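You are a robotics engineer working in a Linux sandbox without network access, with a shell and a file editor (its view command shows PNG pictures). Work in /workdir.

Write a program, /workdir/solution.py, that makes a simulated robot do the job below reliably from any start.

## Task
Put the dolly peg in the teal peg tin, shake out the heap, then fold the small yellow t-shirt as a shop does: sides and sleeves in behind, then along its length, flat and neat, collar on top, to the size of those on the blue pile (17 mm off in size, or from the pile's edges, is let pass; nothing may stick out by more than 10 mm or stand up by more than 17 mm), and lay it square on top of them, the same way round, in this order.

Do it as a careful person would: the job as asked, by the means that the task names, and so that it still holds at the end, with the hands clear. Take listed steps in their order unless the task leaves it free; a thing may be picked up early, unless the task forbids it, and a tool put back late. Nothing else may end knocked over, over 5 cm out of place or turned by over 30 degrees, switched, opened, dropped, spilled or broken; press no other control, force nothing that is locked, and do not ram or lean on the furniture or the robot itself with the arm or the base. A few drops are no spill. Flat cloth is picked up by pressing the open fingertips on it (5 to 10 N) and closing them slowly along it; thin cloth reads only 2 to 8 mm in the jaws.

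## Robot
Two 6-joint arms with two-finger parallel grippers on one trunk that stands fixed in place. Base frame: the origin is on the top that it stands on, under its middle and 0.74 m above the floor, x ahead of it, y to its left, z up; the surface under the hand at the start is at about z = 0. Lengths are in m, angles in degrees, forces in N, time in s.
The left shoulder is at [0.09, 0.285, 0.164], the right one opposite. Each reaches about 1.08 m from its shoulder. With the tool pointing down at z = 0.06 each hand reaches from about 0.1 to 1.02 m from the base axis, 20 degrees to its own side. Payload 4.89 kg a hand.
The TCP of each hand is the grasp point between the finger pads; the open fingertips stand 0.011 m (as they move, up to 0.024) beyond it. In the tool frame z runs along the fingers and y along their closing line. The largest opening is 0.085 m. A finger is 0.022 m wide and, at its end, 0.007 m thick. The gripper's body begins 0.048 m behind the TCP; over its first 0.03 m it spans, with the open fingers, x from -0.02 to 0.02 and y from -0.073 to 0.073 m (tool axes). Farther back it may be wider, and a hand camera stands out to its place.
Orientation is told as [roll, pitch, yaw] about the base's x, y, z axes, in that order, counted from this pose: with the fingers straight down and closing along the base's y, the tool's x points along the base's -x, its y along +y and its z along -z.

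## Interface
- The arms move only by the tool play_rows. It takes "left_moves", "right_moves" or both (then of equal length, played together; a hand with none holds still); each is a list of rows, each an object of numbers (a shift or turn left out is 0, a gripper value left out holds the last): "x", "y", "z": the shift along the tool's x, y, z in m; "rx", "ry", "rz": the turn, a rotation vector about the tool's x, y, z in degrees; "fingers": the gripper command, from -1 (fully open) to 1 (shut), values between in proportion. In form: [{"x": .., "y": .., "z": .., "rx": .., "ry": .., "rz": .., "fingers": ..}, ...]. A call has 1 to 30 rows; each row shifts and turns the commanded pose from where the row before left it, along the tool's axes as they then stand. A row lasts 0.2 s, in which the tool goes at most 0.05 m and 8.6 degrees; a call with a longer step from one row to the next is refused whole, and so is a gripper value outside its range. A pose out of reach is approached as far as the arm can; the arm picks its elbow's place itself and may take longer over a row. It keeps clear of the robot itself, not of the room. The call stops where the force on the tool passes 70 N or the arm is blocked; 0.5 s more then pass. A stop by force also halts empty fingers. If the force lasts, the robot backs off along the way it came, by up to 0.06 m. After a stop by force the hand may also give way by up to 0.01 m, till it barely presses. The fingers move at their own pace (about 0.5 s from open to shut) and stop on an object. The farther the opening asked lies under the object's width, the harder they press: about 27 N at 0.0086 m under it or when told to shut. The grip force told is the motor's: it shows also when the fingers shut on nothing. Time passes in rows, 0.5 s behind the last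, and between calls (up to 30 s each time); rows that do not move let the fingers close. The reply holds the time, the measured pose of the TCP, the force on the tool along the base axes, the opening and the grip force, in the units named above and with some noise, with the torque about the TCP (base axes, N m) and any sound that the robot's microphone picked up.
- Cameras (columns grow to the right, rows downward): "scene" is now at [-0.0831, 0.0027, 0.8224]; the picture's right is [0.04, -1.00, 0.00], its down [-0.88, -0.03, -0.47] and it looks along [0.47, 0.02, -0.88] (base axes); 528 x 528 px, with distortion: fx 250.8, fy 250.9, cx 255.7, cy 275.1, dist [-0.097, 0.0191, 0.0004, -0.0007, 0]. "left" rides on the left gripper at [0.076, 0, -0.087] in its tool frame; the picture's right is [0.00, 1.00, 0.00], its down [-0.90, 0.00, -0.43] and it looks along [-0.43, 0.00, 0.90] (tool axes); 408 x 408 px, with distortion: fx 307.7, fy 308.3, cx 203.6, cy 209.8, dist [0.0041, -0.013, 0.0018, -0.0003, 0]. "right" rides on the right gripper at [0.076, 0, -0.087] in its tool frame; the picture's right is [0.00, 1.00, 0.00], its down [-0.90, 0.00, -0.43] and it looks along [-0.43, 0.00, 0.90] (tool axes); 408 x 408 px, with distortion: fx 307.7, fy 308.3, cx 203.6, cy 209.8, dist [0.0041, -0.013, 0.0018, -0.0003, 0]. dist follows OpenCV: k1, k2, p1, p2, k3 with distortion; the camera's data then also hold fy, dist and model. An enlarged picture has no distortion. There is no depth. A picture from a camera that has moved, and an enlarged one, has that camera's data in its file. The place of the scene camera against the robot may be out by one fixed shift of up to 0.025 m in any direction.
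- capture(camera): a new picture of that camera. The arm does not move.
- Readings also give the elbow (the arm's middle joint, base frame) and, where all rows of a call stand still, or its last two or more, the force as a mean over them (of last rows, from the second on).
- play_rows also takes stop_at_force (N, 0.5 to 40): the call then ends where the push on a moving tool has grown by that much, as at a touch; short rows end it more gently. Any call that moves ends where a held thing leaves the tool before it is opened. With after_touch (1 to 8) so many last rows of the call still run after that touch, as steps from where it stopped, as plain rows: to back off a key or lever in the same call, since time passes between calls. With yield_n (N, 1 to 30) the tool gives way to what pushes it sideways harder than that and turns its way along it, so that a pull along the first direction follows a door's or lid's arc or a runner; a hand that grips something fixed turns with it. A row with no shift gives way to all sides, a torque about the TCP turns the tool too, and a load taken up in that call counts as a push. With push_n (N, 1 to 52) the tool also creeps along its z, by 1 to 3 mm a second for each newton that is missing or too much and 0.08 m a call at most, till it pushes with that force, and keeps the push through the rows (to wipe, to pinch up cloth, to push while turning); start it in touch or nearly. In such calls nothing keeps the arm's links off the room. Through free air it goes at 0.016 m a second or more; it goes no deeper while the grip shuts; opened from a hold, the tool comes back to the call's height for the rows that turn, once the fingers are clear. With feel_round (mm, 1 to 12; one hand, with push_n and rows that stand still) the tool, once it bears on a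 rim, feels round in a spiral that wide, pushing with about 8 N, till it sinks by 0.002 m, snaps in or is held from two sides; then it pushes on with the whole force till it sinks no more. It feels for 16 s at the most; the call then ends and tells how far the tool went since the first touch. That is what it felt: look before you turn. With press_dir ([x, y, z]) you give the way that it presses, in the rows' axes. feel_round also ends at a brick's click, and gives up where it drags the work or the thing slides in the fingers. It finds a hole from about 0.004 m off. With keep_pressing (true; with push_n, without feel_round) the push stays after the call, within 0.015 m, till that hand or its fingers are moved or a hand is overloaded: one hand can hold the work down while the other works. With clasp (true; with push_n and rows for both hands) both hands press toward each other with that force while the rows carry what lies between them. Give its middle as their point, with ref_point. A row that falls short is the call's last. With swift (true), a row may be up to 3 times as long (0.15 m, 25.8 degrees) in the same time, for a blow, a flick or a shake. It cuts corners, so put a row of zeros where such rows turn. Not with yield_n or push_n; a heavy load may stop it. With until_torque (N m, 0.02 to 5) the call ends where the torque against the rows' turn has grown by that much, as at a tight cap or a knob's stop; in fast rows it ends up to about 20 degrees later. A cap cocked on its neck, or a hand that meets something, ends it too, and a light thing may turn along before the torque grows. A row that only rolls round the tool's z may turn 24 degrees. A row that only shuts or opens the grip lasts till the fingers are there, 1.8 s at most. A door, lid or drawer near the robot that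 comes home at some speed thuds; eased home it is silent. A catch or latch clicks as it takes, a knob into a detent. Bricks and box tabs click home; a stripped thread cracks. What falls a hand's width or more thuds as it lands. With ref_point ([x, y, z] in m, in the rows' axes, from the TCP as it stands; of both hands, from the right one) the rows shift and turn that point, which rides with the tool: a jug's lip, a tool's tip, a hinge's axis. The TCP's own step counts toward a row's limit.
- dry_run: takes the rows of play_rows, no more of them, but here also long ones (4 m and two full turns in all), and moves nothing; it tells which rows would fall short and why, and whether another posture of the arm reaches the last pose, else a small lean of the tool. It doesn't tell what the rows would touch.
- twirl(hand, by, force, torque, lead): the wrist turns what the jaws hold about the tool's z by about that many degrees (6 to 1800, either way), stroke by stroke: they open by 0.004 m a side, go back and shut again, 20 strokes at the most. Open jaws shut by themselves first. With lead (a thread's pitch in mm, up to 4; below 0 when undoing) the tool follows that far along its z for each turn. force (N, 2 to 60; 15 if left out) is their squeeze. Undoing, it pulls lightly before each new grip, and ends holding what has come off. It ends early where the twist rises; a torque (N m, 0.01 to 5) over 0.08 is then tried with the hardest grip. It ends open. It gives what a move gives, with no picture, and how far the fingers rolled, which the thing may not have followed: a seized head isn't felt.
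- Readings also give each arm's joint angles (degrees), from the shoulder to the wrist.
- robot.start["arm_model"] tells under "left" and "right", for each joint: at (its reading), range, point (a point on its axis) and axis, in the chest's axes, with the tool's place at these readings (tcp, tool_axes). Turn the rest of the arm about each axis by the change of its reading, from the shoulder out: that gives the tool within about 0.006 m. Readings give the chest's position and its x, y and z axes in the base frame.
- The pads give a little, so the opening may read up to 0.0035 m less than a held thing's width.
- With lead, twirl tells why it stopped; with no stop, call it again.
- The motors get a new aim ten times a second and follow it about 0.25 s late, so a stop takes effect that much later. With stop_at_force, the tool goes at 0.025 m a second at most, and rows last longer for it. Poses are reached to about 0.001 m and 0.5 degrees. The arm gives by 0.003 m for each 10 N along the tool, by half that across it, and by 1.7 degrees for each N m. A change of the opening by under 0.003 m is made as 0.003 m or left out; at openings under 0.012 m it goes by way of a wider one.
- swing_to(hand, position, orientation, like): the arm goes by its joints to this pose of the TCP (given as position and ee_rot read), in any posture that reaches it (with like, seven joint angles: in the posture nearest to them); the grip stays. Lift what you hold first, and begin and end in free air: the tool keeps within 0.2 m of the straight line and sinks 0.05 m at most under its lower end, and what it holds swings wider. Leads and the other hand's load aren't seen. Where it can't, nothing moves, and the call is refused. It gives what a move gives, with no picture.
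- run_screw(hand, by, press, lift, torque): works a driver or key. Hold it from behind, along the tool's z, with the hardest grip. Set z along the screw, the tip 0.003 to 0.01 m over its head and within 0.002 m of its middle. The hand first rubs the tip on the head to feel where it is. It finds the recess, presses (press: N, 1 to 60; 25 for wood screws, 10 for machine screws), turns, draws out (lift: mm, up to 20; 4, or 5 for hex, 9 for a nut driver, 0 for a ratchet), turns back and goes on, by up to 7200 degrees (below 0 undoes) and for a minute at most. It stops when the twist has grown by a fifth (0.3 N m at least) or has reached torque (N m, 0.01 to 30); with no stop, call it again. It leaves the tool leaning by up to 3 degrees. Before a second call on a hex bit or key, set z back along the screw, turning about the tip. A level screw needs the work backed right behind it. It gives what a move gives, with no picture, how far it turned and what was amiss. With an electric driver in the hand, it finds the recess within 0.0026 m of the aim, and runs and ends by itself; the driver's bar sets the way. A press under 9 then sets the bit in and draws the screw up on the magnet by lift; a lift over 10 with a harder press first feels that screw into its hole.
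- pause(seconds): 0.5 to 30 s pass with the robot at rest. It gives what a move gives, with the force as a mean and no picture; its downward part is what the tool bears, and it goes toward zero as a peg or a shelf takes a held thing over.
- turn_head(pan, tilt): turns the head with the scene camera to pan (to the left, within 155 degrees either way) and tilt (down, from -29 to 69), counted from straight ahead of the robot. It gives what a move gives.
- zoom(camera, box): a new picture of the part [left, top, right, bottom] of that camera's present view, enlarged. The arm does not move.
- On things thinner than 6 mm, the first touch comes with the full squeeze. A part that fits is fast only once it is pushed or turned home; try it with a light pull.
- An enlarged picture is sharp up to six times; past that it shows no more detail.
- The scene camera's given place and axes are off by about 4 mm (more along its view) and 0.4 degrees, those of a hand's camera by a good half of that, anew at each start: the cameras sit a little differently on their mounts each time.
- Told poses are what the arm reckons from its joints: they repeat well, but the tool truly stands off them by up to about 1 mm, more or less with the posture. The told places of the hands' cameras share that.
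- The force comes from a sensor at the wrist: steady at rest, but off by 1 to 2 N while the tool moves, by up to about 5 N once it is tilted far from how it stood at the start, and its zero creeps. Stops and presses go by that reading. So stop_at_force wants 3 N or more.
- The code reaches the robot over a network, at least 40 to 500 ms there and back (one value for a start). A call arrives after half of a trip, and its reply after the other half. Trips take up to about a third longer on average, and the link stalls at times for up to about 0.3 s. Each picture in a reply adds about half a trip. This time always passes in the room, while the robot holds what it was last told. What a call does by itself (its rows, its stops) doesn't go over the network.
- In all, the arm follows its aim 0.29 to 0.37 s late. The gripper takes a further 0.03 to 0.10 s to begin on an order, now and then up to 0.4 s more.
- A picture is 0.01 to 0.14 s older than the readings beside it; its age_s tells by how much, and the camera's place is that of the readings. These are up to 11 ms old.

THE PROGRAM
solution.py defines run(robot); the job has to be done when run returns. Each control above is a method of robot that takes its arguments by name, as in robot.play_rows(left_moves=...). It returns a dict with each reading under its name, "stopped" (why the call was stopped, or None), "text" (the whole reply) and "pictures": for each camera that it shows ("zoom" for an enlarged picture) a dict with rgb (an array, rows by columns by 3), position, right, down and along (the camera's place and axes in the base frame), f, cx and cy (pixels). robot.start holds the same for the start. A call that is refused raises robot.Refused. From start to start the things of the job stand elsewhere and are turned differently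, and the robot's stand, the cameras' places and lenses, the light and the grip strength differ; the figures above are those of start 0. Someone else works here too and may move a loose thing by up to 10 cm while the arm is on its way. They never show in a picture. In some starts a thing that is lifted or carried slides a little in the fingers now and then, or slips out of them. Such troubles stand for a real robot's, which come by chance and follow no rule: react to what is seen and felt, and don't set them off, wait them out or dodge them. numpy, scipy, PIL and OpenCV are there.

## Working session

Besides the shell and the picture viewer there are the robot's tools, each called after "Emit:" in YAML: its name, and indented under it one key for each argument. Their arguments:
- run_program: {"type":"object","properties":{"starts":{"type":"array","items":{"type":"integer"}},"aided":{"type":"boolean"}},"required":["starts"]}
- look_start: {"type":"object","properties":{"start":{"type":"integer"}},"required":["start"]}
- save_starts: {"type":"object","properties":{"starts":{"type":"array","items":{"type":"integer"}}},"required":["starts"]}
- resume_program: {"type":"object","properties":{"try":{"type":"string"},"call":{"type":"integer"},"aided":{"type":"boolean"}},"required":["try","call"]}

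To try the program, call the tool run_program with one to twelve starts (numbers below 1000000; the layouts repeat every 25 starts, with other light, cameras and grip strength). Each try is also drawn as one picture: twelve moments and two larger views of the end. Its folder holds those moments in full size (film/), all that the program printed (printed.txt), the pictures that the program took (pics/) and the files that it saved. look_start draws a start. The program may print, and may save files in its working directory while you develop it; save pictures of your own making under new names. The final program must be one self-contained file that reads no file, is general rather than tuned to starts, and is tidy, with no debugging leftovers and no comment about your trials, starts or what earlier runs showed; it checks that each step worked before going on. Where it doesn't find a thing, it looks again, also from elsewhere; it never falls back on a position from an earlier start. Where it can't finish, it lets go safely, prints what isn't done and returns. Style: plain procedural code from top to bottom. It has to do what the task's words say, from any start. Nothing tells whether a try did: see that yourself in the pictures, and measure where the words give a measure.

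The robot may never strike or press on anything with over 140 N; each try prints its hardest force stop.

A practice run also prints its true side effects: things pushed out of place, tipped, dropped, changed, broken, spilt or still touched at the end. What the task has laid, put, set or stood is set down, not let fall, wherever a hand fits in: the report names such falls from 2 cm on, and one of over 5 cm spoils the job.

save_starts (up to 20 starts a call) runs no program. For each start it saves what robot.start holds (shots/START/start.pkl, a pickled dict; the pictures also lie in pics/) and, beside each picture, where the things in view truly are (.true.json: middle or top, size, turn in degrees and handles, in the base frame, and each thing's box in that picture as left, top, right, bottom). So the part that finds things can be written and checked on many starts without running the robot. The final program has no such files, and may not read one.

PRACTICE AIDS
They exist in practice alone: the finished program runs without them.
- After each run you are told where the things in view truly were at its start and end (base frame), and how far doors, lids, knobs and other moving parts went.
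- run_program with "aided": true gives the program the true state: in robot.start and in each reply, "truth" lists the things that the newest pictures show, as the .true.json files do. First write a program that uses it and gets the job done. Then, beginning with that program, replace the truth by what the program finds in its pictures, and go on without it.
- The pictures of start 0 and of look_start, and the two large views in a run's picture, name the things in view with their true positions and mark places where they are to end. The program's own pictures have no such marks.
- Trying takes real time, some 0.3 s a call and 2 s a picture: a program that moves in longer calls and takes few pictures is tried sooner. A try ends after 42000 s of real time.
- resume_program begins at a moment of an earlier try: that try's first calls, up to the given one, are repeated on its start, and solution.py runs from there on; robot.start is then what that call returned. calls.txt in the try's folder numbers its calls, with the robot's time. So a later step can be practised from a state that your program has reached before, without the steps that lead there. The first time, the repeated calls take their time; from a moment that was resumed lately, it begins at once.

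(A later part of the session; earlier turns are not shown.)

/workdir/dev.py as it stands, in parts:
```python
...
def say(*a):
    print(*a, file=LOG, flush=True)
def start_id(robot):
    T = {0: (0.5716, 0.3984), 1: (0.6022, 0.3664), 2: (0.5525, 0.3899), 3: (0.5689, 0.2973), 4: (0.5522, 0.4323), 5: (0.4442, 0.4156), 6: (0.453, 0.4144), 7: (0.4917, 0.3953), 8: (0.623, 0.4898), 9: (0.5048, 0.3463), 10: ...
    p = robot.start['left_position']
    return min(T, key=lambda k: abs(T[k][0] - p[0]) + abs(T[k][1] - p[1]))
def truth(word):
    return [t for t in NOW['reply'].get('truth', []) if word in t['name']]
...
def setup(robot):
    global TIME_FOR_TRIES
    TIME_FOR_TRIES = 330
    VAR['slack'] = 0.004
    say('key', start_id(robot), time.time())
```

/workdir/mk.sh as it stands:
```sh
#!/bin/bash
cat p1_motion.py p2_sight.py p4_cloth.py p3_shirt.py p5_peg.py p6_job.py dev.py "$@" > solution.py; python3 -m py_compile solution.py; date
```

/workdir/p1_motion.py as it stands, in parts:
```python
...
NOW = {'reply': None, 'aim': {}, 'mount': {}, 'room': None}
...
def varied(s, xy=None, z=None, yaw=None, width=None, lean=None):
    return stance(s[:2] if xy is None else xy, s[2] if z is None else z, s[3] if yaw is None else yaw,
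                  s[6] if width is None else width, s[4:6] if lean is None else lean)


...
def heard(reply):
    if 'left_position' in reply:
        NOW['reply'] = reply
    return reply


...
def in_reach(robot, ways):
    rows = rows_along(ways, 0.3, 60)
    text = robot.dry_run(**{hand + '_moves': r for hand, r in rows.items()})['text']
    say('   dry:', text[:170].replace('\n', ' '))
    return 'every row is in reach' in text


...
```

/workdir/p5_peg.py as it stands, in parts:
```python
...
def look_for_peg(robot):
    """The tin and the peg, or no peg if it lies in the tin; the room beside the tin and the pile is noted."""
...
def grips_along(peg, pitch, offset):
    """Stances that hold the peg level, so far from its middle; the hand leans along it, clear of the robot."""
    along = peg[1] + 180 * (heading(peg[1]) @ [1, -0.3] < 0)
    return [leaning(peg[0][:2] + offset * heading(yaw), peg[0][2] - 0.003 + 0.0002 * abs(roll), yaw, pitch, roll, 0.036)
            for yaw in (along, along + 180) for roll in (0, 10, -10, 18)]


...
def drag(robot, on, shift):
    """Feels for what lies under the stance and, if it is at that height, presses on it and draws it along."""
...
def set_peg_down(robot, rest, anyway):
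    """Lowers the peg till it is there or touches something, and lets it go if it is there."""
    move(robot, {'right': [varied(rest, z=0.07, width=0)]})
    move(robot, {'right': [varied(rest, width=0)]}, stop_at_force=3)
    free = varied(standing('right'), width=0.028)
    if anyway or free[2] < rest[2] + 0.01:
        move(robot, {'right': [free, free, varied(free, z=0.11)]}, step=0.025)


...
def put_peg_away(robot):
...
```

Emit:
run_program:
  starts: [70,72,50,66,68,71,65,63,55,59,54,58]
  aided: true

```text
start 70: the program ran to its end; ended at 29 s after 16 calls; force stops 0; side effects: none; picture: runs/042_start70/film.png
truly, at the start (base frame, m): dolly peg middle [0.038, -0.11, 0.008], turned -4.0 degrees; tin top [0.014, -0.246, 0.004], turned -92.0 degrees; small yellow t-shirt middle [0.165, 0.209, 0.033], its own corners (two of the hem, then the upper outer ends) [[0.097, 0.209, 0.001], [0.156, 0.211, 0.001], [0.199, 0.11, 0.001], [0.11, 0.287, 0.001]], the middle of its top edge [0.254, 0.203, 0.008], 19% lying open; ironing basket middle [0.482, 0.402, 0.023], turned 12.0 degrees; folded blue t-shirt middle [0.225, -0.197, 0.031], turned -89.0 degrees; folded blue t-shirt middle [0.235, -0.193, 0.01], turned -91.0 degrees
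truly, at the end (base frame, m): dolly peg middle [0.012, -0.255, 0.012], turned 87.0 degrees; tin top [0.014, -0.246, 0.004], turned -92.0 degrees; small yellow t-shirt middle [0.165, 0.209, 0.033], its own corners (two of the hem, then the upper outer ends) [[0.097, 0.209, 0.001], [0.156, 0.211, 0.001], [0.199, 0.11, 0.001], [0.11, 0.287, 0.001]], the middle of its top edge [0.254, 0.203, 0.008], 19% lying open; folded blue t-shirt middle [0.225, -0.197, 0.031], turned -89.0 degrees; ironing basket middle [0.482, 0.402, 0.023], turned 12.0 degrees; folded blue t-shirt middle [0.235, -0.193, 0.01], turned -91.0 degrees; teal peg tin middle [0.014, -0.246, 0.02], turned -92.0 degrees

start 72: the program ran to its end; ended at 41 s after 48 calls; force stops 0; side effects: none; picture: runs/042_start72/film.png
truly, at the start (base frame, m): dolly peg middle [0.005, -0.084, 0.008], turned -13.0 degrees; tin top [0.016, -0.212, 0.004], turned -78.0 degrees; small yellow t-shirt middle [0.165, 0.209, 0.033], its own corners (two of the hem, then the upper outer ends) [[0.097, 0.209, 0.001], [0.156, 0.211, 0.001], [0.199, 0.11, 0.001], [0.11, 0.287, 0.001]], the middle of its top edge [0.254, 0.203, 0.008], 19% lying open; ironing basket middle [0.521, 0.396, 0.023], turned 0.0 degrees
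truly, at the end (base frame, m): dolly peg middle [0.013, -0.211, 0.012], turned 101.0 degrees; tin top [0.016, -0.212, 0.004], turned -78.0 degrees; small yellow t-shirt middle [0.165, 0.209, 0.033], its own corners (two of the hem, then the upper outer ends) [[0.097, 0.209, 0.001], [0.156, 0.211, 0.001], [0.199, 0.11, 0.001], [0.11, 0.287, 0.001]], the middle of its top edge [0.254, 0.203, 0.008], 19% lying open; folded blue t-shirt middle [0.226, -0.244, 0.031], turned -82.0 degrees; ironing basket middle [0.521, 0.396, 0.023], turned 0.0 degrees; folded blue t-shirt middle [0.237, -0.233, 0.01], turned -84.0 degrees; teal peg tin middle [0.016, -0.212, 0.02], turned -78.0 degrees

start 50: the program ran to its end; ended at 31 s after 49 calls; force stops 0; side effects: none; picture: runs/042_start50/film.png
truly, at the start (base frame, m): dolly peg middle [0.024, -0.074, 0.008], turned 3.0 degrees; tin top [0.031, -0.22, 0.004], turned -91.0 degrees; small yellow t-shirt middle [0.165, 0.209, 0.033], its own corners (two of the hem, then the upper outer ends) [[0.097, 0.209, 0.001], [0.156, 0.211, 0.001], [0.199, 0.11, 0.001], [0.11, 0.287, 0.001]], the middle of its top edge [0.254, 0.203, 0.008], 19% lying open; ironing basket middle [0.435, 0.408, 0.023], turned -1.0 degrees
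truly, at the end (base frame, m): dolly peg middle [0.035, -0.229, 0.012], turned 90.0 degrees; tin top [0.031, -0.22, 0.004], turned -91.0 degrees; small yellow t-shirt middle [0.165, 0.209, 0.033], its own corners (two of the hem, then the upper outer ends) [[0.097, 0.209, 0.001], [0.156, 0.211, 0.001], [0.199, 0.11, 0.001], [0.11, 0.287, 0.001]], the middle of its top edge [0.254, 0.203, 0.008], 19% lying open; folded blue t-shirt middle [0.211, -0.188, 0.031], turned -87.0 degrees; ironing basket middle [0.435, 0.408, 0.023], turned -1.0 degrees; folded blue t-shirt middle [0.222, -0.183, 0.01], turned -90.0 degrees; teal peg tin middle [0.031, -0.22, 0.02], turned -91.0 degrees

start 66: the program ran to its end; ended at 27 s after 16 calls; force stops 0; side effects: none; picture: runs/042_start66/film.png
truly, at the start (base frame, m): dolly peg middle [0.008, -0.106, 0.008], turned -11.0 degrees; tin top [0.011, -0.215, 0.004], turned -85.0 degrees; small yellow t-shirt middle [0.165, 0.209, 0.033], its own corners (two of the hem, then the upper outer ends) [[0.097, 0.209, 0.001], [0.156, 0.211, 0.001], [0.199, 0.11, 0.001], [0.11, 0.287, 0.001]], the middle of its top edge [0.254, 0.203, 0.008], 19% lying open; ironing basket middle [0.435, 0.414, 0.023], turned -2.0 degrees; folded blue t-shirt middle [0.22, -0.189, 0.031], turned -89.0 degrees
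truly, at the end (base frame, m): dolly peg middle [0.011, -0.215, 0.012], turned 94.0 degrees; tin top [0.011, -0.215, 0.004], turned -85.0 degrees; small yellow t-shirt middle [0.165, 0.209, 0.033], its own corners (two of the hem, then the upper outer ends) [[0.097, 0.209, 0.001], [0.156, 0.211, 0.001], [0.199, 0.11, 0.001], [0.11, 0.287, 0.001]], the middle of its top edge [0.254, 0.203, 0.008], 19% lying open; ironing basket middle [0.435, 0.414, 0.023], turned -2.0 degrees; folded blue t-shirt middle [0.22, -0.189, 0.031], turned -89.0 degrees; folded blue t-shirt middle [0.23, -0.185, 0.01], turned -92.0 degrees; teal peg tin middle [0.011, -0.215, 0.02], turned -85.0 degrees

start 68: the program ran to its end; ended at 27 s after 16 calls; force stops 0; side effects: none; picture: runs/042_start68/film.png
truly, at the start (base frame, m): dolly peg middle [0.008, -0.1, 0.008], turned -5.0 degrees; tin top [0.015, -0.228, 0.004], turned -87.0 degrees; small yellow t-shirt middle [0.155, 0.191, 0.033], its own corners (two of the hem, then the upper outer ends) [[0.223, 0.191, 0.001], [0.164, 0.189, 0.001], [0.121, 0.29, 0.001], [0.21, 0.113, 0.001]], the middle of its top edge [0.066, 0.197, 0.008], 19% lying open; ironing basket middle [0.486, 0.405, 0.023], turned 8.0 degrees
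truly, at the end (base frame, m): dolly peg middle [0.018, -0.231, 0.012], turned 92.0 degrees; tin top [0.015, -0.228, 0.004], turned -87.0 degrees; small yellow t-shirt middle [0.155, 0.191, 0.033], its own corners (two of the hem, then the upper outer ends) [[0.223, 0.191, 0.001], [0.164, 0.189, 0.001], [0.121, 0.29, 0.001], [0.21, 0.113, 0.001]], the middle of its top edge [0.066, 0.197, 0.008], 19% lying open; ironing basket middle [0.486, 0.405, 0.023], turned 8.0 degrees; folded blue t-shirt middle [0.224, -0.247, 0.031], turned -86.0 degrees; folded blue t-shirt middle [0.236, -0.24, 0.01], turned -88.0 degrees; teal peg tin middle [0.015, -0.228, 0.02], turned -87.0 degrees

start 71: the program ran to its end; ended at 28 s after 16 calls; force stops 0; side effects: none; picture: runs/042_start71/film.png
truly, at the start (base frame, m): dolly peg middle [0.014, -0.107, 0.008], turned 0.0 degrees; tin top [0.008, -0.238, 0.004], turned -99.0 degrees; small yellow t-shirt middle [0.165, 0.209, 0.033], its own corners (two of the hem, then the upper outer ends) [[0.097, 0.209, 0.001], [0.156, 0.211, 0.001], [0.199, 0.11, 0.001], [0.11, 0.287, 0.001]], the middle of its top edge [0.254, 0.203, 0.008], 19% lying open; ironing basket middle [0.505, 0.38, 0.023], turned 15.0 degrees; folded blue t-shirt middle [0.216, -0.201, 0.031], turned -90.0 degrees
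truly, at the end (base frame, m): dolly peg middle [0.005, -0.243, 0.012], turned 80.0 degrees; tin top [0.008, -0.238, 0.004], turned -99.0 degrees; small yellow t-shirt middle [0.165, 0.209, 0.033], its own corners (two of the hem, then the upper outer ends) [[0.097, 0.209, 0.001], [0.156, 0.211, 0.001], [0.199, 0.11, 0.001], [0.11, 0.287, 0.001]], the middle of its top edge [0.254, 0.203, 0.008], 19% lying open; folded blue t-shirt middle [0.216, -0.201, 0.031], turned -90.0 degrees; folded blue t-shirt middle [0.226, -0.198, 0.01], turned -93.0 degrees; ironing basket middle [0.505, 0.38, 0.023], turned 15.0 degrees; teal peg tin middle [0.008, -0.238, 0.02], turned -99.0 degrees

start 65: the program ran to its end; ended at 27 s after 16 calls; force stops 0; side effects: none; picture: runs/042_start65/film.png
truly, at the start (base frame, m): dolly peg middle [0.024, -0.11, 0.008], turned -22.0 degrees; tin top [0.021, -0.227, 0.004], turned -99.0 degrees; small yellow t-shirt middle [0.155, 0.191, 0.033], its own corners (two of the hem, then the upper outer ends) [[0.223, 0.191, 0.001], [0.164, 0.189, 0.001], [0.121, 0.29, 0.001], [0.21, 0.113, 0.001]], the middle of its top edge [0.066, 0.197, 0.008], 19% lying open; ironing basket middle [0.525, 0.413, 0.023], turned 0.0 degrees; folded blue t-shirt middle [0.222, -0.232, 0.031], turned -89.0 degrees
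truly, at the end (base frame, m): dolly peg middle [0.019, -0.227, 0.012], turned 81.0 degrees; tin top [0.021, -0.227, 0.004], turned -99.0 degrees; small yellow t-shirt middle [0.155, 0.191, 0.033], its own corners (two of the hem, then the upper outer ends) [[0.223, 0.191, 0.001], [0.164, 0.189, 0.001], [0.121, 0.29, 0.001], [0.21, 0.113, 0.001]], the middle of its top edge [0.066, 0.197, 0.008], 19% lying open; folded blue t-shirt middle [0.222, -0.232, 0.031], turned -89.0 degrees; ironing basket middle [0.525, 0.413, 0.023], turned 0.0 degrees; folded blue t-shirt middle [0.232, -0.228, 0.01], turned -92.0 degrees; teal peg tin middle [0.021, -0.227, 0.02], turned -99.0 degrees

start 63: the program ran to its end; ended at 28 s after 26 calls; force stops 0; side effects: none; picture: runs/042_start63/film.png
truly, at the start (base frame, m): dolly peg middle [0.016, -0.105, 0.008], turned -27.0 degrees; tin top [0.005, -0.233, 0.004], turned -85.0 degrees; small yellow t-shirt middle [0.155, 0.191, 0.033], its own corners (two of the hem, then the upper outer ends) [[0.223, 0.191, 0.001], [0.164, 0.189, 0.001], [0.121, 0.29, 0.001], [0.21, 0.113, 0.001]], the middle of its top edge [0.066, 0.197, 0.008], 19% lying open; ironing basket middle [0.459, 0.384, 0.023], turned -34.0 degrees; folded blue t-shirt middle [0.222, -0.178, 0.031], turned -90.0 degrees; folded blue t-shirt middle [0.232, -0.175, 0.01], turned -93.0 degrees
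truly, at the end (base frame, m): dolly peg middle [0.002, -0.237, 0.012], turned 95.0 degrees; tin top [0.005, -0.233, 0.004], turned -85.0 degrees; small yellow t-shirt middle [0.155, 0.191, 0.033], its own corners (two of the hem, then the upper outer ends) [[0.223, 0.191, 0.001], [0.164, 0.189, 0.001], [0.121, 0.29, 0.001], [0.21, 0.113, 0.001]], the middle of its top edge [0.066, 0.197, 0.008], 19% lying open; folded blue t-shirt middle [0.222, -0.178, 0.031], turned -90.0 degrees; ironing basket middle [0.459, 0.384, 0.023], turned -34.0 degrees; folded blue t-shirt middle [0.232, -0.175, 0.01], turned -93.0 degrees; teal peg tin middle [0.005, -0.233, 0.02], turned -85.0 degrees

start 55: the program ran to its end; ended at 30 s after 16 calls; force stops 0; side effects: none; picture: runs/042_start55/film.png
truly, at the start (base frame, m): dolly peg middle [0.01, -0.095, 0.008], turned -20.0 degrees; tin top [0.003, -0.218, 0.004], turned -98.0 degrees; small yellow t-shirt middle [0.165, 0.209, 0.033], its own corners (two of the hem, then the upper outer ends) [[0.097, 0.209, 0.001], [0.156, 0.211, 0.001], [0.199, 0.11, 0.001], [0.11, 0.287, 0.001]], the middle of its top edge [0.254, 0.203, 0.008], 19% lying open; ironing basket middle [0.537, 0.415, 0.023], turned 10.0 degrees
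truly, at the end (base frame, m): dolly peg middle [0.001, -0.226, 0.012], turned 81.0 degrees; tin top [0.003, -0.218, 0.004], turned -98.0 degrees; small yellow t-shirt middle [0.165, 0.209, 0.033], its own corners (two of the hem, then the upper outer ends) [[0.097, 0.209, 0.001], [0.156, 0.211, 0.001], [0.199, 0.11, 0.001], [0.11, 0.287, 0.001]], the middle of its top edge [0.254, 0.203, 0.008], 19% lying open; folded blue t-shirt middle [0.225, -0.229, 0.031], turned -88.0 degrees; ironing basket middle [0.537, 0.415, 0.023], turned 10.0 degrees; folded blue t-shirt middle [0.235, -0.225, 0.01], turned -91.0 degrees; teal peg tin middle [0.003, -0.218, 0.02], turned -98.0 degrees

start 59: the program ran to its end; ended at 30 s after 26 calls; force stops 0; side effects: none; picture: runs/042_start59/film.png
truly, at the start (base frame, m): dolly peg middle [0.018, -0.101, 0.008], turned -33.0 degrees; tin top [0.006, -0.23, 0.004], turned -81.0 degrees; small yellow t-shirt middle [0.164, 0.209, 0.033], its own corners (two of the hem, then the upper outer ends) [[0.097, 0.209, 0.001], [0.156, 0.211, 0.001], [0.199, 0.11, 0.001], [0.11, 0.287, 0.001]], the middle of its top edge [0.254, 0.203, 0.008], 19% lying open; ironing basket middle [0.475, 0.408, 0.023], turned -9.0 degrees; folded blue t-shirt middle [0.222, -0.18, 0.031], turned -86.0 degrees; folded blue t-shirt middle [0.234, -0.174, 0.01], turned -89.0 degrees
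truly, at the end (base frame, m): dolly peg middle [0.007, -0.231, 0.012], turned 99.0 degrees; tin top [0.006, -0.23, 0.004], turned -81.0 degrees; small yellow t-shirt middle [0.164, 0.209, 0.033], its own corners (two of the hem, then the upper outer ends) [[0.097, 0.209, 0.001], [0.156, 0.211, 0.001], [0.199, 0.11, 0.001], [0.11, 0.287, 0.001]], the middle of its top edge [0.254, 0.203, 0.008], 19% lying open; folded blue t-shirt middle [0.222, -0.18, 0.031], turned -86.0 degrees; ironing basket middle [0.475, 0.408, 0.023], turned -9.0 degrees; folded blue t-shirt middle [0.234, -0.174, 0.01], turned -89.0 degrees; teal peg tin middle [0.006, -0.23, 0.02], turned -81.0 degrees

start 54: the program ran to its end; ended at 27 s after 18 calls; force stops 0; side effects: none; picture: runs/042_start54/film.png
truly, at the start (base frame, m): dolly peg middle [0.031, -0.103, 0.008], turned -40.0 degrees; tin top [0.012, -0.235, 0.004], turned -90.0 degrees; small yellow t-shirt middle [0.165, 0.209, 0.033], its own corners (two of the hem, then the upper outer ends) [[0.097, 0.209, 0.001], [0.156, 0.211, 0.001], [0.199, 0.11, 0.001], [0.11, 0.287, 0.001]], the middle of its top edge [0.254, 0.203, 0.008], 19% lying open; ironing basket middle [0.464, 0.404, 0.023], turned 2.0 degrees; folded blue t-shirt middle [0.219, -0.237, 0.031], turned -95.0 degrees; folded blue t-shirt middle [0.229, -0.239, 0.01], turned -97.0 degrees
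truly, at the end (base frame, m): dolly peg middle [0.014, -0.238, 0.012], turned 90.0 degrees; tin top [0.012, -0.235, 0.004], turned -90.0 degrees; small yellow t-shirt middle [0.165, 0.209, 0.033], its own corners (two of the hem, then the upper outer ends) [[0.097, 0.209, 0.001], [0.156, 0.211, 0.001], [0.199, 0.11, 0.001], [0.11, 0.287, 0.001]], the middle of its top edge [0.254, 0.203, 0.008], 19% lying open; ironing basket middle [0.464, 0.404, 0.023], turned 2.0 degrees; folded blue t-shirt middle [0.219, -0.237, 0.031], turned -95.0 degrees; folded blue t-shirt middle [0.229, -0.239, 0.01], turned -97.0 degrees; teal peg tin middle [0.012, -0.235, 0.02], turned -90.0 degrees

start 58: the program ran to its end; ended at 34 s after 26 calls; force stops 0; side effects: none; picture: runs/042_start58/film.png
truly, at the start (base frame, m): dolly peg middle [0.016, -0.097, 0.008], turned -32.0 degrees; tin top [0.015, -0.228, 0.004], turned -108.0 degrees; small yellow t-shirt middle [0.155, 0.191, 0.033], its own corners (two of the hem, then the upper outer ends) [[0.223, 0.191, 0.001], [0.164, 0.189, 0.001], [0.121, 0.29, 0.001], [0.21, 0.113, 0.001]], the middle of its top edge [0.066, 0.197, 0.008], 19% lying open; ironing basket middle [0.474, 0.381, 0.023], turned -13.0 degrees; folded blue t-shirt middle [0.221, -0.219, 0.031], turned -92.0 degrees; folded blue t-shirt middle [0.232, -0.218, 0.01], turned -94.0 degrees
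truly, at the end (base frame, m): dolly peg middle [0.013, -0.23, 0.012], turned 72.0 degrees; tin top [0.015, -0.228, 0.004], turned -108.0 degrees; small yellow t-shirt middle [0.155, 0.191, 0.033], its own corners (two of the hem, then the upper outer ends) [[0.223, 0.191, 0.001], [0.164, 0.189, 0.001], [0.121, 0.29, 0.001], [0.21, 0.113, 0.001]], the middle of its top edge [0.066, 0.197, 0.008], 19% lying open; folded blue t-shirt middle [0.221, -0.219, 0.031], turned -92.0 degrees; ironing basket middle [0.474, 0.381, 0.023], turned -13.0 degrees; folded blue t-shirt middle [0.232, -0.218, 0.01], turned -94.0 degrees; teal peg tin middle [0.015, -0.228, 0.02], turned -108.0 degrees
```

```bash
cd /workdir; for f in runs/042_start*/log.txt; do echo "$(echo $f | cut -d/ -f2): dry $(grep -c 'dry:' $f) $(grep 'PLAN\|DRAW\|TROUBLE\|FAILED\|== done\|^slide\|leant\|thud\|left the' $f | sed -e 's/\(PLAN [0-9]* [0-9.]*\) \[.*, \(0.0[23][0-9]\)\] \[.*/\1 w\2/; s/\(slide [-0-9.]*\).*/\1/' | cut -c1-90 | tr '\n' ';') $(grep -o 't=[0-9.]*' $f | tail -1)"; done
```

```text
042_start50: dry 35 PLAN 32 0.026 w0.036;slide -0.002;== done; t=31.0
042_start54: dry 4 PLAN 22 0.012 w0.036;slide 0.003;== done; t=26.9
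042_start55: dry 2 PLAN 22 0.012 w0.036;slide 0.001;== done; t=29.8
042_start58: dry 12 PLAN 22 0.012 w0.036;slide 0.001;== done; t=33.1
042_start59: dry 12 PLAN 22 0.012 w0.036;slide 0.000;== done; t=29.5
042_start63: dry 12 PLAN 22 0.012 w0.036;slide -0.001;== done; t=27.9
042_start65: dry 2 PLAN 22 0.012 w0.027;slide 0.003;== done; t=26.9
042_start66: dry 2 PLAN 22 0.012 w0.027;slide 0.004;== done; t=26.6
042_start68: dry 2 PLAN 22 0.012 w0.036;slide 0.005;== done; t=26.9
042_start70: dry 2 PLAN 22 0.012 w0.036;slide -0.001;== done; t=28.1
042_start71: dry 2 PLAN 22 0.012 w0.036;slide 0.004;== done; t=27.2
042_start72: dry 34 PLAN 32 0.026 w0.036;slide -0.002;== done; t=40.6
```

```bash
cd /workdir && grep -l 'PLAN 36\|PLAN 48' runs/*/log.txt; for f in $(grep -l 'PLAN 36\|PLAN 48' runs/*/log.txt); do echo $f; grep -n 'PLAN\|hover\|TROUBLE' $f | head -8 | cut -c1-200; done; sed -n 1,30p runs/039_start45/log.txt | grep 'PLAN\|hover\|t=' | cut -c1-200
```

```text
  t=2.7 (85032) l [0.4203, 0.4799, 0.2735] [0, 0, 0] w=0.0851 F=[0.5, -0.4, 0.3] r [0.1623, -0.1299, 0.2884] [0, 25, 0] w=0.0851 F=[-0.3, -0.7, -0.7] 
PLAN 22 0.012 [0.056, -0.113, 0.005, -3.814, -21.951, 1.463, 0.036] [0.019, -0.24, 0.009, 87.653, -0.901, -21.982, 0.0]
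  t=5.1 (85039) l [0.4205, 0.4799, 0.2723] [0, 0, 0] w=0.0851 F=[0.3, -0.3, 0.2] r [0.0651, -0.1136, 0.1265] [0, 22, -4] w=0.0357 F=[0.1, -0.9, -0.6] 
hover (array([ 0.04417368, -0.11214492,  0.008     ]), 176.18592834472656) (array([ 0.04413088, -0.11179854,  0.008     ]), 175.60131072998047)
  t=6.5 (85042) r [0.0645, -0.1132, 0.0718] [0, 22, -4] w=0.0357 F=[-0.1, -0.6, -0.6] 
  t=8.9 (85048) r [0.0648, -0.1131, 0.0261] [0, 22, -4] w=0.0357 F=[-0.1, -1.0, -0.3] 
  t=10.0 (85050) r [0.0649, -0.1131, 0.0268] [0, 22, -4] w=0.0160 F=[-0.5, -1.3, 2.3] 
  t=14.5 (85063) r [0.0199, -0.2313, 0.12] [0, 22, 88] w=0.0160 F=[0.3, 0.7, -0.6] 
  t=15.7 (85067) r [0.0197, -0.2295, 0.0918] [0, 22, 88] w=0.0160 F=[0.0, 0.1, 0.2] 
  t=18.7 (85078) r [0.0201, -0.2295, 0.0411] [0, 22, 88] w=0.0160 F=[-0.3, 0.3, -0.1] stopped in row 2 (right hand): the force on the tool changed by as much as was asked; the commanded pose now lies 
  t=23.0 (85096) r [0.0642, -0.1126, 0.1211] [0, 22, -4] w=0.0160 F=[0.0, -1.2, -0.9] 
  t=24.1 (85101) r [0.0899, -0.115, 0.0919] [0, 22, -4] w=0.0160 F=[-0.6, -0.7, -1.0] 
  t=27.4 (85116) r [0.0895, -0.1148, 0.0336] [0, 22, -4] w=0.0160 F=[-0.3, -0.8, -1.2] stopped in row 2 (right hand): the force on the tool changed by as much as was asked; the commanded pose now lies
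  t=29.5 (85122) r [0.0898, -0.1155, 0.1315] [0, 22, -4] w=0.0277 F=[0.0, -0.8, -0.9] 
  t=31.4 (85127) l [0.4205, 0.4799, 0.2735] [0, 0, 0] w=0.0851 F=[0.3, 0.0, 0.1] r [0.1637, -0.1292, 0.2887] [0, 25, 0] w=0.0847 F=[-0.4, -0.8, -1.1] 
PLAN 22 0.012 [0.081, -0.116, 0.005, -5.194, -21.91, 1.992, 0.036] [0.019, -0.24, 0.009, 87.236, -1.061, -21.974, 0.0]
```

```bash
cd /workdir && sed -i 's/if anyway or free\[2\] < rest\[2\] + 0.01:/if anyway or free[2] < rest[2] + 0.015:/' p5_peg.py && cat > pegstage.py <<'E'


def run(robot):
    heard(robot.start)
    setup(robot)
    global tr
    def tr():
        NOW['truth'] = NOW['reply'].get('truth')
        for t in truth('peg'):
            say('   TRUTH', t['name'], t['centre'], t['yaw'], t['tilt'])
    shift = np.array({22: (-0.03, 0.0), 0: (-0.03, 0.003), 10: (0.04, -0.025), 13: (0.04, 0), 4: (0.04, -0.05), 6: (0.06, 0.055), 20: (0.0, -0.055), 18: (-0.035, 0.01)}[start_id(robot)])
    tin, peg = look_for_peg(robot)
    class Staged(Exception): pass
    try:
        for part in (1, 0.8, 0.6):
            for pitch, offset in ((22, 0.012), (28, 0.022), (38, 0.032), (48, 0.036), (10, 0.02)):
                for grip in grips_along(peg, pitch, offset)[:4]:
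                    on = varied(grip, z=grip[2] + 0.014, width=0)
                    way = [varied(on, z=0.1), on]
                    if in_reach(robot, {'right': way + [varied(s, s[:2] + part * shift) for s in way[::-1]]}):
                        drag(robot, on, part * shift)
                        raise Staged
    except Staged:
        say('== staged', part)
    try:
        put_peg_away(robot)
        say('== done')
    except Trouble as trouble:
        say('FAILED', trouble)
E
./mk.sh pegstage.py
```

```text
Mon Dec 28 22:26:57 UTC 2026
```

Emit:
run_program:
  starts: [97,75,60,88,79,56,95,93]
  aided: true

```text
start 97: the program ran to its end; ended at 34 s after 26 calls; force stops 0; side effects: none; picture: runs/043_start97/film.png
truly, at the start (base frame, m): dolly peg middle [0.005, -0.084, 0.008], turned -13.0 degrees; tin top [0.016, -0.212, 0.004], turned -78.0 degrees; small yellow t-shirt middle [0.165, 0.209, 0.033], its own corners (two of the hem, then the upper outer ends) [[0.097, 0.209, 0.001], [0.156, 0.211, 0.001], [0.199, 0.11, 0.001], [0.11, 0.287, 0.001]], the middle of its top edge [0.254, 0.203, 0.008], 19% lying open; ironing basket middle [0.521, 0.396, 0.023], turned 0.0 degrees
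truly, at the end (base frame, m): dolly peg middle [0.016, -0.218, 0.012], turned 101.0 degrees; tin top [0.016, -0.212, 0.004], turned -78.0 degrees; small yellow t-shirt middle [0.165, 0.209, 0.033], its own corners (two of the hem, then the upper outer ends) [[0.097, 0.209, 0.001], [0.156, 0.211, 0.001], [0.199, 0.11, 0.001], [0.11, 0.287, 0.001]], the middle of its top edge [0.254, 0.203, 0.008], 19% lying open; folded blue t-shirt middle [0.226, -0.244, 0.031], turned -82.0 degrees; ironing basket middle [0.521, 0.396, 0.023], turned 0.0 degrees; folded blue t-shirt middle [0.237, -0.233, 0.01], turned -84.0 degrees; teal peg tin middle [0.016, -0.212, 0.02], turned -78.0 degrees

start 75: the program crashed; ended at 0 s after 0 calls; force stops 0; side effects: none; picture: runs/043_start75/film.png
truly, at the start (base frame, m): dolly peg middle [0.024, -0.074, 0.008], turned 3.0 degrees; tin top [0.031, -0.22, 0.004], turned -91.0 degrees; small yellow t-shirt middle [0.165, 0.209, 0.033], its own corners (two of the hem, then the upper outer ends) [[0.097, 0.209, 0.001], [0.156, 0.211, 0.001], [0.199, 0.11, 0.001], [0.11, 0.287, 0.001]], the middle of its top edge [0.254, 0.203, 0.008], 19% lying open; ironing basket middle [0.435, 0.408, 0.023], turned -1.0 degrees; folded blue t-shirt middle [0.211, -0.188, 0.031], turned -87.0 degrees
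truly, at the end (base frame, m): dolly peg middle [0.024, -0.074, 0.008], turned 3.0 degrees; tin top [0.031, -0.22, 0.004], turned -91.0 degrees; small yellow t-shirt middle [0.165, 0.209, 0.033], its own corners (two of the hem, then the upper outer ends) [[0.097, 0.209, 0.001], [0.156, 0.211, 0.001], [0.199, 0.11, 0.001], [0.11, 0.287, 0.001]], the middle of its top edge [0.254, 0.203, 0.008], 19% lying open; ironing basket middle [0.435, 0.408, 0.023], turned -1.0 degrees; folded blue t-shirt middle [0.211, -0.188, 0.031], turned -87.0 degrees
Traceback (most recent call last):
  File "solution.py", line 1393, in run
    shift = np.array({22: (-0.03, 0.0), 0: (-0.03, 0.003), 10: (0.04, -0.025), 13: (0.04, 0), 4: (0.04, -0.05), 6: (0.06, 0.055), 20: (0.0, -0.055), 18: (-0.035, 0.01)}[start_id(robot)])
                     ~~~~~~~~~~~~~~~~~~~~~~~~~~~~~~~~~~~~~~~~~~~~~~~~~~~~~~~~~~~~~~~~~~~~~~~~~~~~~~~~~~~~~~~~~~~~~~~~~~~~~~~~~~~~~~~~~~~~~~~~~~~~~~~~~~~~~~~~~~~~~~~~~~~^^^^^^^^^^^^^^^^^
KeyError: 21

start 60: the program ran to its end; ended at 39 s after 35 calls; force stops 0; side effects: none; picture: runs/043_start60/film.png
truly, at the start (base frame, m): dolly peg middle [0.035, -0.089, 0.008], turned -26.0 degrees; tin top [0.027, -0.243, 0.004], turned -89.0 degrees; small yellow t-shirt middle [0.155, 0.191, 0.033], its own corners (two of the hem, then the upper outer ends) [[0.223, 0.191, 0.001], [0.164, 0.189, 0.001], [0.121, 0.29, 0.001], [0.21, 0.113, 0.001]], the middle of its top edge [0.066, 0.197, 0.008], 19% lying open; ironing basket middle [0.488, 0.42, 0.023], turned 2.0 degrees
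truly, at the end (base frame, m): dolly peg middle [0.028, -0.247, 0.012], turned 90.0 degrees; tin top [0.027, -0.243, 0.004], turned -89.0 degrees; small yellow t-shirt middle [0.155, 0.191, 0.033], its own corners (two of the hem, then the upper outer ends) [[0.223, 0.191, 0.001], [0.164, 0.189, 0.001], [0.121, 0.29, 0.001], [0.21, 0.113, 0.001]], the middle of its top edge [0.066, 0.197, 0.008], 19% lying open; ironing basket middle [0.488, 0.42, 0.023], turned 2.0 degrees; folded blue t-shirt middle [0.219, -0.235, 0.031], turned -88.0 degrees; folded blue t-shirt middle [0.229, -0.231, 0.01], turned -91.0 degrees; teal peg tin middle [0.027, -0.243, 0.02], turned -89.0 degrees

start 88: the program ran to its end; ended at 49 s after 25 calls; force stops 0; side effects: none; picture: runs/043_start88/film.png
truly, at the start (base frame, m): dolly peg middle [0.016, -0.105, 0.008], turned -27.0 degrees; tin top [0.005, -0.233, 0.004], turned -85.0 degrees; small yellow t-shirt middle [0.155, 0.191, 0.033], its own corners (two of the hem, then the upper outer ends) [[0.223, 0.191, 0.001], [0.164, 0.189, 0.001], [0.121, 0.29, 0.001], [0.21, 0.113, 0.001]], the middle of its top edge [0.066, 0.197, 0.008], 19% lying open; ironing basket middle [0.459, 0.384, 0.023], turned -34.0 degrees; folded blue t-shirt middle [0.222, -0.178, 0.031], turned -90.0 degrees; folded blue t-shirt middle [0.232, -0.175, 0.01], turned -93.0 degrees
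truly, at the end (base frame, m): dolly peg middle [0.003, -0.25, 0.012], turned -87.0 degrees; tin top [0.003, -0.248, 0.004], turned -88.0 degrees; small yellow t-shirt middle [0.155, 0.191, 0.033], its own corners (two of the hem, then the upper outer ends) [[0.223, 0.191, 0.001], [0.164, 0.189, 0.001], [0.121, 0.29, 0.001], [0.21, 0.113, 0.001]], the middle of its top edge [0.066, 0.197, 0.008], 19% lying open; folded blue t-shirt middle [0.222, -0.178, 0.031], turned -90.0 degrees; ironing basket middle [0.459, 0.384, 0.023], turned -34.0 degrees; folded blue t-shirt middle [0.232, -0.175, 0.01], turned -93.0 degrees; teal peg tin middle [0.003, -0.248, 0.02], turned -88.0 degrees

start 79: the program crashed; ended at 0 s after 0 calls; force stops 0; side effects: none; picture: runs/043_start79/film.png
truly, at the start (base frame, m): dolly peg middle [0.031, -0.103, 0.008], turned -40.0 degrees; tin top [0.012, -0.235, 0.004], turned -90.0 degrees; small yellow t-shirt middle [0.165, 0.209, 0.033], its own corners (two of the hem, then the upper outer ends) [[0.097, 0.209, 0.001], [0.156, 0.211, 0.001], [0.199, 0.11, 0.001], [0.11, 0.287, 0.001]], the middle of its top edge [0.254, 0.203, 0.008], 19% lying open; ironing basket middle [0.464, 0.404, 0.023], turned 2.0 degrees
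truly, at the end (base frame, m): dolly peg middle [0.031, -0.103, 0.008], turned -40.0 degrees; tin top [0.012, -0.235, 0.004], turned -90.0 degrees; small yellow t-shirt middle [0.165, 0.209, 0.033], its own corners (two of the hem, then the upper outer ends) [[0.097, 0.209, 0.001], [0.156, 0.211, 0.001], [0.199, 0.11, 0.001], [0.11, 0.287, 0.001]], the middle of its top edge [0.254, 0.203, 0.008], 19% lying open; ironing basket middle [0.464, 0.404, 0.023], turned 2.0 degrees
Traceback (most recent call last):
  File "solution.py", line 1393, in run
    shift = np.array({22: (-0.03, 0.0), 0: (-0.03, 0.003), 10: (0.04, -0.025), 13: (0.04, 0), 4: (0.04, -0.05), 6: (0.06, 0.055), 20: (0.0, -0.055), 18: (-0.035, 0.01)}[start_id(robot)])
                     ~~~~~~~~~~~~~~~~~~~~~~~~~~~~~~~~~~~~~~~~~~~~~~~~~~~~~~~~~~~~~~~~~~~~~~~~~~~~~~~~~~~~~~~~~~~~~~~~~~~~~~~~~~~~~~~~~~~~~~~~~~~~~~~~~~~~~~~~~~~~~~~~~~~^^^^^^^^^^^^^^^^^
KeyError: 17

start 56: the program crashed; ended at 0 s after 0 calls; force stops 0; side effects: none; picture: runs/043_start56/film.png
truly, at the start (base frame, m): dolly peg middle [0.034, -0.078, 0.008], turned -6.0 degrees; tin top [0.005, -0.207, 0.004], turned -97.0 degrees; small yellow t-shirt middle [0.155, 0.191, 0.033], its own corners (two of the hem, then the upper outer ends) [[0.223, 0.191, 0.001], [0.164, 0.189, 0.001], [0.121, 0.29, 0.001], [0.21, 0.113, 0.001]], the middle of its top edge [0.066, 0.197, 0.008], 19% lying open; ironing basket middle [0.491, 0.396, 0.023], turned -5.0 degrees; folded blue t-shirt middle [0.221, -0.206, 0.031], turned -89.0 degrees
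truly, at the end (base frame, m): dolly peg middle [0.034, -0.078, 0.008], turned -6.0 degrees; tin top [0.005, -0.207, 0.004], turned -97.0 degrees; small yellow t-shirt middle [0.155, 0.191, 0.033], its own corners (two of the hem, then the upper outer ends) [[0.223, 0.191, 0.001], [0.164, 0.189, 0.001], [0.121, 0.29, 0.001], [0.21, 0.113, 0.001]], the middle of its top edge [0.066, 0.197, 0.008], 19% lying open; ironing basket middle [0.491, 0.396, 0.023], turned -5.0 degrees; folded blue t-shirt middle [0.221, -0.206, 0.031], turned -89.0 degrees
Traceback (most recent call last):
  File "solution.py", line 1393, in run
    shift = np.array({22: (-0.03, 0.0), 0: (-0.03, 0.003), 10: (0.04, -0.025), 13: (0.04, 0), 4: (0.04, -0.05), 6: (0.06, 0.055), 20: (0.0, -0.055), 18: (-0.035, 0.01)}[start_id(robot)])
                     ~~~~~~~~~~~~~~~~~~~~~~~~~~~~~~~~~~~~~~~~~~~~~~~~~~~~~~~~~~~~~~~~~~~~~~~~~~~~~~~~~~~~~~~~~~~~~~~~~~~~~~~~~~~~~~~~~~~~~~~~~~~~~~~~~~~~~~~~~~~~~~~~~~~^^^^^^^^^^^^^^^^^
KeyError: 5

start 95: the program crashed; ended at 0 s after 0 calls; force stops 0; side effects: none; picture: runs/043_start95/film.png
truly, at the start (base frame, m): dolly peg middle [0.038, -0.11, 0.008], turned -4.0 degrees; tin top [0.014, -0.246, 0.004], turned -92.0 degrees; small yellow t-shirt middle [0.165, 0.209, 0.033], its own corners (two of the hem, then the upper outer ends) [[0.097, 0.209, 0.001], [0.156, 0.211, 0.001], [0.199, 0.11, 0.001], [0.11, 0.287, 0.001]], the middle of its top edge [0.254, 0.203, 0.008], 19% lying open; ironing basket middle [0.482, 0.402, 0.023], turned 12.0 degrees; folded blue t-shirt middle [0.225, -0.197, 0.031], turned -89.0 degrees
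truly, at the end (base frame, m): dolly peg middle [0.038, -0.11, 0.008], turned -4.0 degrees; tin top [0.014, -0.246, 0.004], turned -92.0 degrees; small yellow t-shirt middle [0.165, 0.209, 0.033], its own corners (two of the hem, then the upper outer ends) [[0.097, 0.209, 0.001], [0.156, 0.211, 0.001], [0.199, 0.11, 0.001], [0.11, 0.287, 0.001]], the middle of its top edge [0.254, 0.203, 0.008], 19% lying open; ironing basket middle [0.482, 0.402, 0.023], turned 12.0 degrees; folded blue t-shirt middle [0.225, -0.197, 0.031], turned -89.0 degrees
Traceback (most recent call last):
  File "solution.py", line 1393, in run
    shift = np.array({22: (-0.03, 0.0), 0: (-0.03, 0.003), 10: (0.04, -0.025), 13: (0.04, 0), 4: (0.04, -0.05), 6: (0.06, 0.055), 20: (0.0, -0.055), 18: (-0.035, 0.01)}[start_id(robot)])
                     ~~~~~~~~~~~~~~~~~~~~~~~~~~~~~~~~~~~~~~~~~~~~~~~~~~~~~~~~~~~~~~~~~~~~~~~~~~~~~~~~~~~~~~~~~~~~~~~~~~~~~~~~~~~~~~~~~~~~~~~~~~~~~~~~~~~~~~~~~~~~~~~~~~~^^^^^^^^^^^^^^^^^
KeyError: 11

start 93: the program crashed; ended at 14 s after 37 calls; force stops 1, the hardest at 70 N; side effects: none; picture: runs/043_start93/film.png
truly, at the start (base frame, m): dolly peg middle [0.008, -0.1, 0.008], turned -5.0 degrees; tin top [0.015, -0.228, 0.004], turned -87.0 degrees; small yellow t-shirt middle [0.155, 0.191, 0.033], its own corners (two of the hem, then the upper outer ends) [[0.223, 0.191, 0.001], [0.164, 0.189, 0.001], [0.121, 0.29, 0.001], [0.21, 0.113, 0.001]], the middle of its top edge [0.066, 0.197, 0.008], 19% lying open; ironing basket middle [0.486, 0.405, 0.023], turned 8.0 degrees
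truly, at the end (base frame, m): dolly peg middle [-0.012, -0.094, 0.008], turned -6.0 degrees; tin top [0.015, -0.228, 0.004], turned -87.0 degrees; small yellow t-shirt middle [0.155, 0.191, 0.033], its own corners (two of the hem, then the upper outer ends) [[0.223, 0.191, 0.001], [0.164, 0.189, 0.001], [0.121, 0.29, 0.001], [0.21, 0.113, 0.001]], the middle of its top edge [0.066, 0.197, 0.008], 19% lying open; teal peg tin middle [0.015, -0.228, 0.02], turned -87.0 degrees; folded blue t-shirt middle [0.224, -0.247, 0.031], turned -86.0 degrees; folded blue t-shirt middle [0.236, -0.24, 0.01], turned -88.0 degrees; ironing basket middle [0.486, 0.405, 0.023], turned 8.0 degrees
Traceback (most recent call last):
  File "solution.py", line 1403, in run
    drag(robot, on, part * shift)
    ~~~~^^^^^^^^^^^^^^^^^^^^^^^^^
  File "solution.py", line 1066, in drag
    move(robot, {'right': [varied(start, start[:2] + shift)]}, step=0.005, push_n=4, press_dir=down.tolist())
    ~~~~^^^^^^^^^^^^^^^^^^^^^^^^^^^^^^^^^^^^^^^^^^^^^^^^^^^^^^^^^^^^^^^^^^^^^^^^^^^^^^^^^^^^^^^^^^^^^^^^^^^^^
  File "solution.py", line 179, in move
    raise Trouble(reply['stopped'] or 'a pose was out of reach')
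<run_path>.Trouble: stopped in row 6 (right hand): the force on the tool passed its limit at 70 N (the readings are from after the stop); the commanded pose is now the measured one
```

```bash
cd /workdir; for f in runs/043_start*/log.txt; do echo "$(echo $f | cut -d/ -f2): $(sed -n '/== staged/,$p' $f | grep 'staged\|TRUTH dolly\|PLAN\|DRAW\|TROUBLE\|FAILED\|== done\|^slide\|leant\|thud\|left the' | sed -e 's/\(PLAN [0-9]* [0-9.]*\) \[.*, \(0.0[23][0-9]\)\] \[.*/\1 w\2/; s/\(slide [-0-9.]*\).*/\1/; s/   TRUTH dolly peg//; s/\(DRAW [^]]*\]\).*/\1/' | uniq | cut -c1-90 | tr '\n' ';') $(grep -o 't=[0-9.]*' $f | tail -1)"; done
```

```text
043_start56:  
043_start60: == staged 1; [0.004, -0.078, 0.008] -27.0 0;PLAN 22 0.02 w0.036; [0.004, -0.078, 0.008] -27.0 0; [0.029, -0.251, 0.103] 90.0 0;slide 0.004; [0.028, -0.247, 0.012] 90.0 0;== done; t=38.6
043_start75:  
043_start79:  
043_start88: == staged 1; [0.017, -0.148, 0.008] -30.0 0;PLAN 22 0.012 w0.036; [0.017, -0.148, 0.008] -30.0 0; [0.002, -0.249, 0.101] -87.0 0;slide -0.001; [0.003, -0.25, 0.012] -87.0 0;== done; t=48.2
043_start93:  t=14.2
043_start95:  
043_start97: == staged 1; [0.075, -0.074, 0.008] -12.0 0;PLAN 22 0.012 w0.036; [0.075, -0.074, 0.008] -12.0 0; [0.016, -0.219, 0.101] 101.0 1;slide 0.002; [0.016, -0.218, 0.012] 101.0 0;== done; t=34.2
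```

```bash
cd /workdir && grep -v 'dry: right' runs/043_start93/log.txt | cut -c1-330; grep -c 'dry: right' runs/043_start93/log.txt; grep -n 'dry' runs/043_start93/log.txt | tail -3 | cut -c1-200; ls runs/043_start93/film
```

```text
key 18 1798496865.1850653
  t=3.3 (96872) l [0.4193, 0.4804, 0.2738] [0, 0, 0] w=0.0852 F=[0.3, -0.1, 0.1] r [0.162, -0.131, 0.2883] [0, 25, 0] w=0.0852 F=[1.8, -1.3, -1.1] 
   TRUTH dolly peg [0.008, -0.1, 0.008] -5.0 0
   TRUTH teal peg tin [0.015, -0.228, 0.02] -87.0 0
   tin [ 1.2000e-02 -2.2800e-01  9.2172e+01] 0.9
   dry: every row is in reach
  t=9.9 (96894) l [0.4206, 0.4802, 0.2728] [0, 0, 0] w=0.0852 F=[0.0, -0.5, -0.1] r [0.0516, -0.1065, 0.0707] [23, 36, 10] w=0.0000 F=[0.7, -0.4, -0.7] 
  t=12.2 (96900) r [0.052, -0.107, 0.0404] [23, 36, 9] w=0.0000 F=[0.8, -0.4, -1.1] stopped in row 1 (right hand): the force on the tool changed by as much as was asked; the commanded pose now lies on the row's line, as far along as the tool got
  t=14.2 (96906) r [0.0275, -0.1002, 0.0406] [23, 36, 9] w=0.0000 F=[1.6, -0.3, -1.6] stopped in row 6 (right hand): the force on the tool passed its limit at 70 N (the readings are from after the stop); the commanded pose is now the measured one stops so far: 1, the hardest at 70 N
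31
35:   dry: right hand would fall short: row 3 (row 3: the arm would meet the robot's body; short by 0.01 m and 0.0 degrees; another posture of the arm reaches the last pose)
36:   dry: right hand would fall short: row 3, 4 (row 3: the arm would meet the robot's body; short by 0.017 m and 0.0 degrees; another posture of the arm reaches the last pose)
37:   dry: every row is in reach
00_0s.png
01_0s.png
02_5s.png
03_5s.png
04_5s.png
05_5s.png
06_12s.png
07_12s.png
08_12s.png
09_12s.png
10_14s.png
11_14s.png
```

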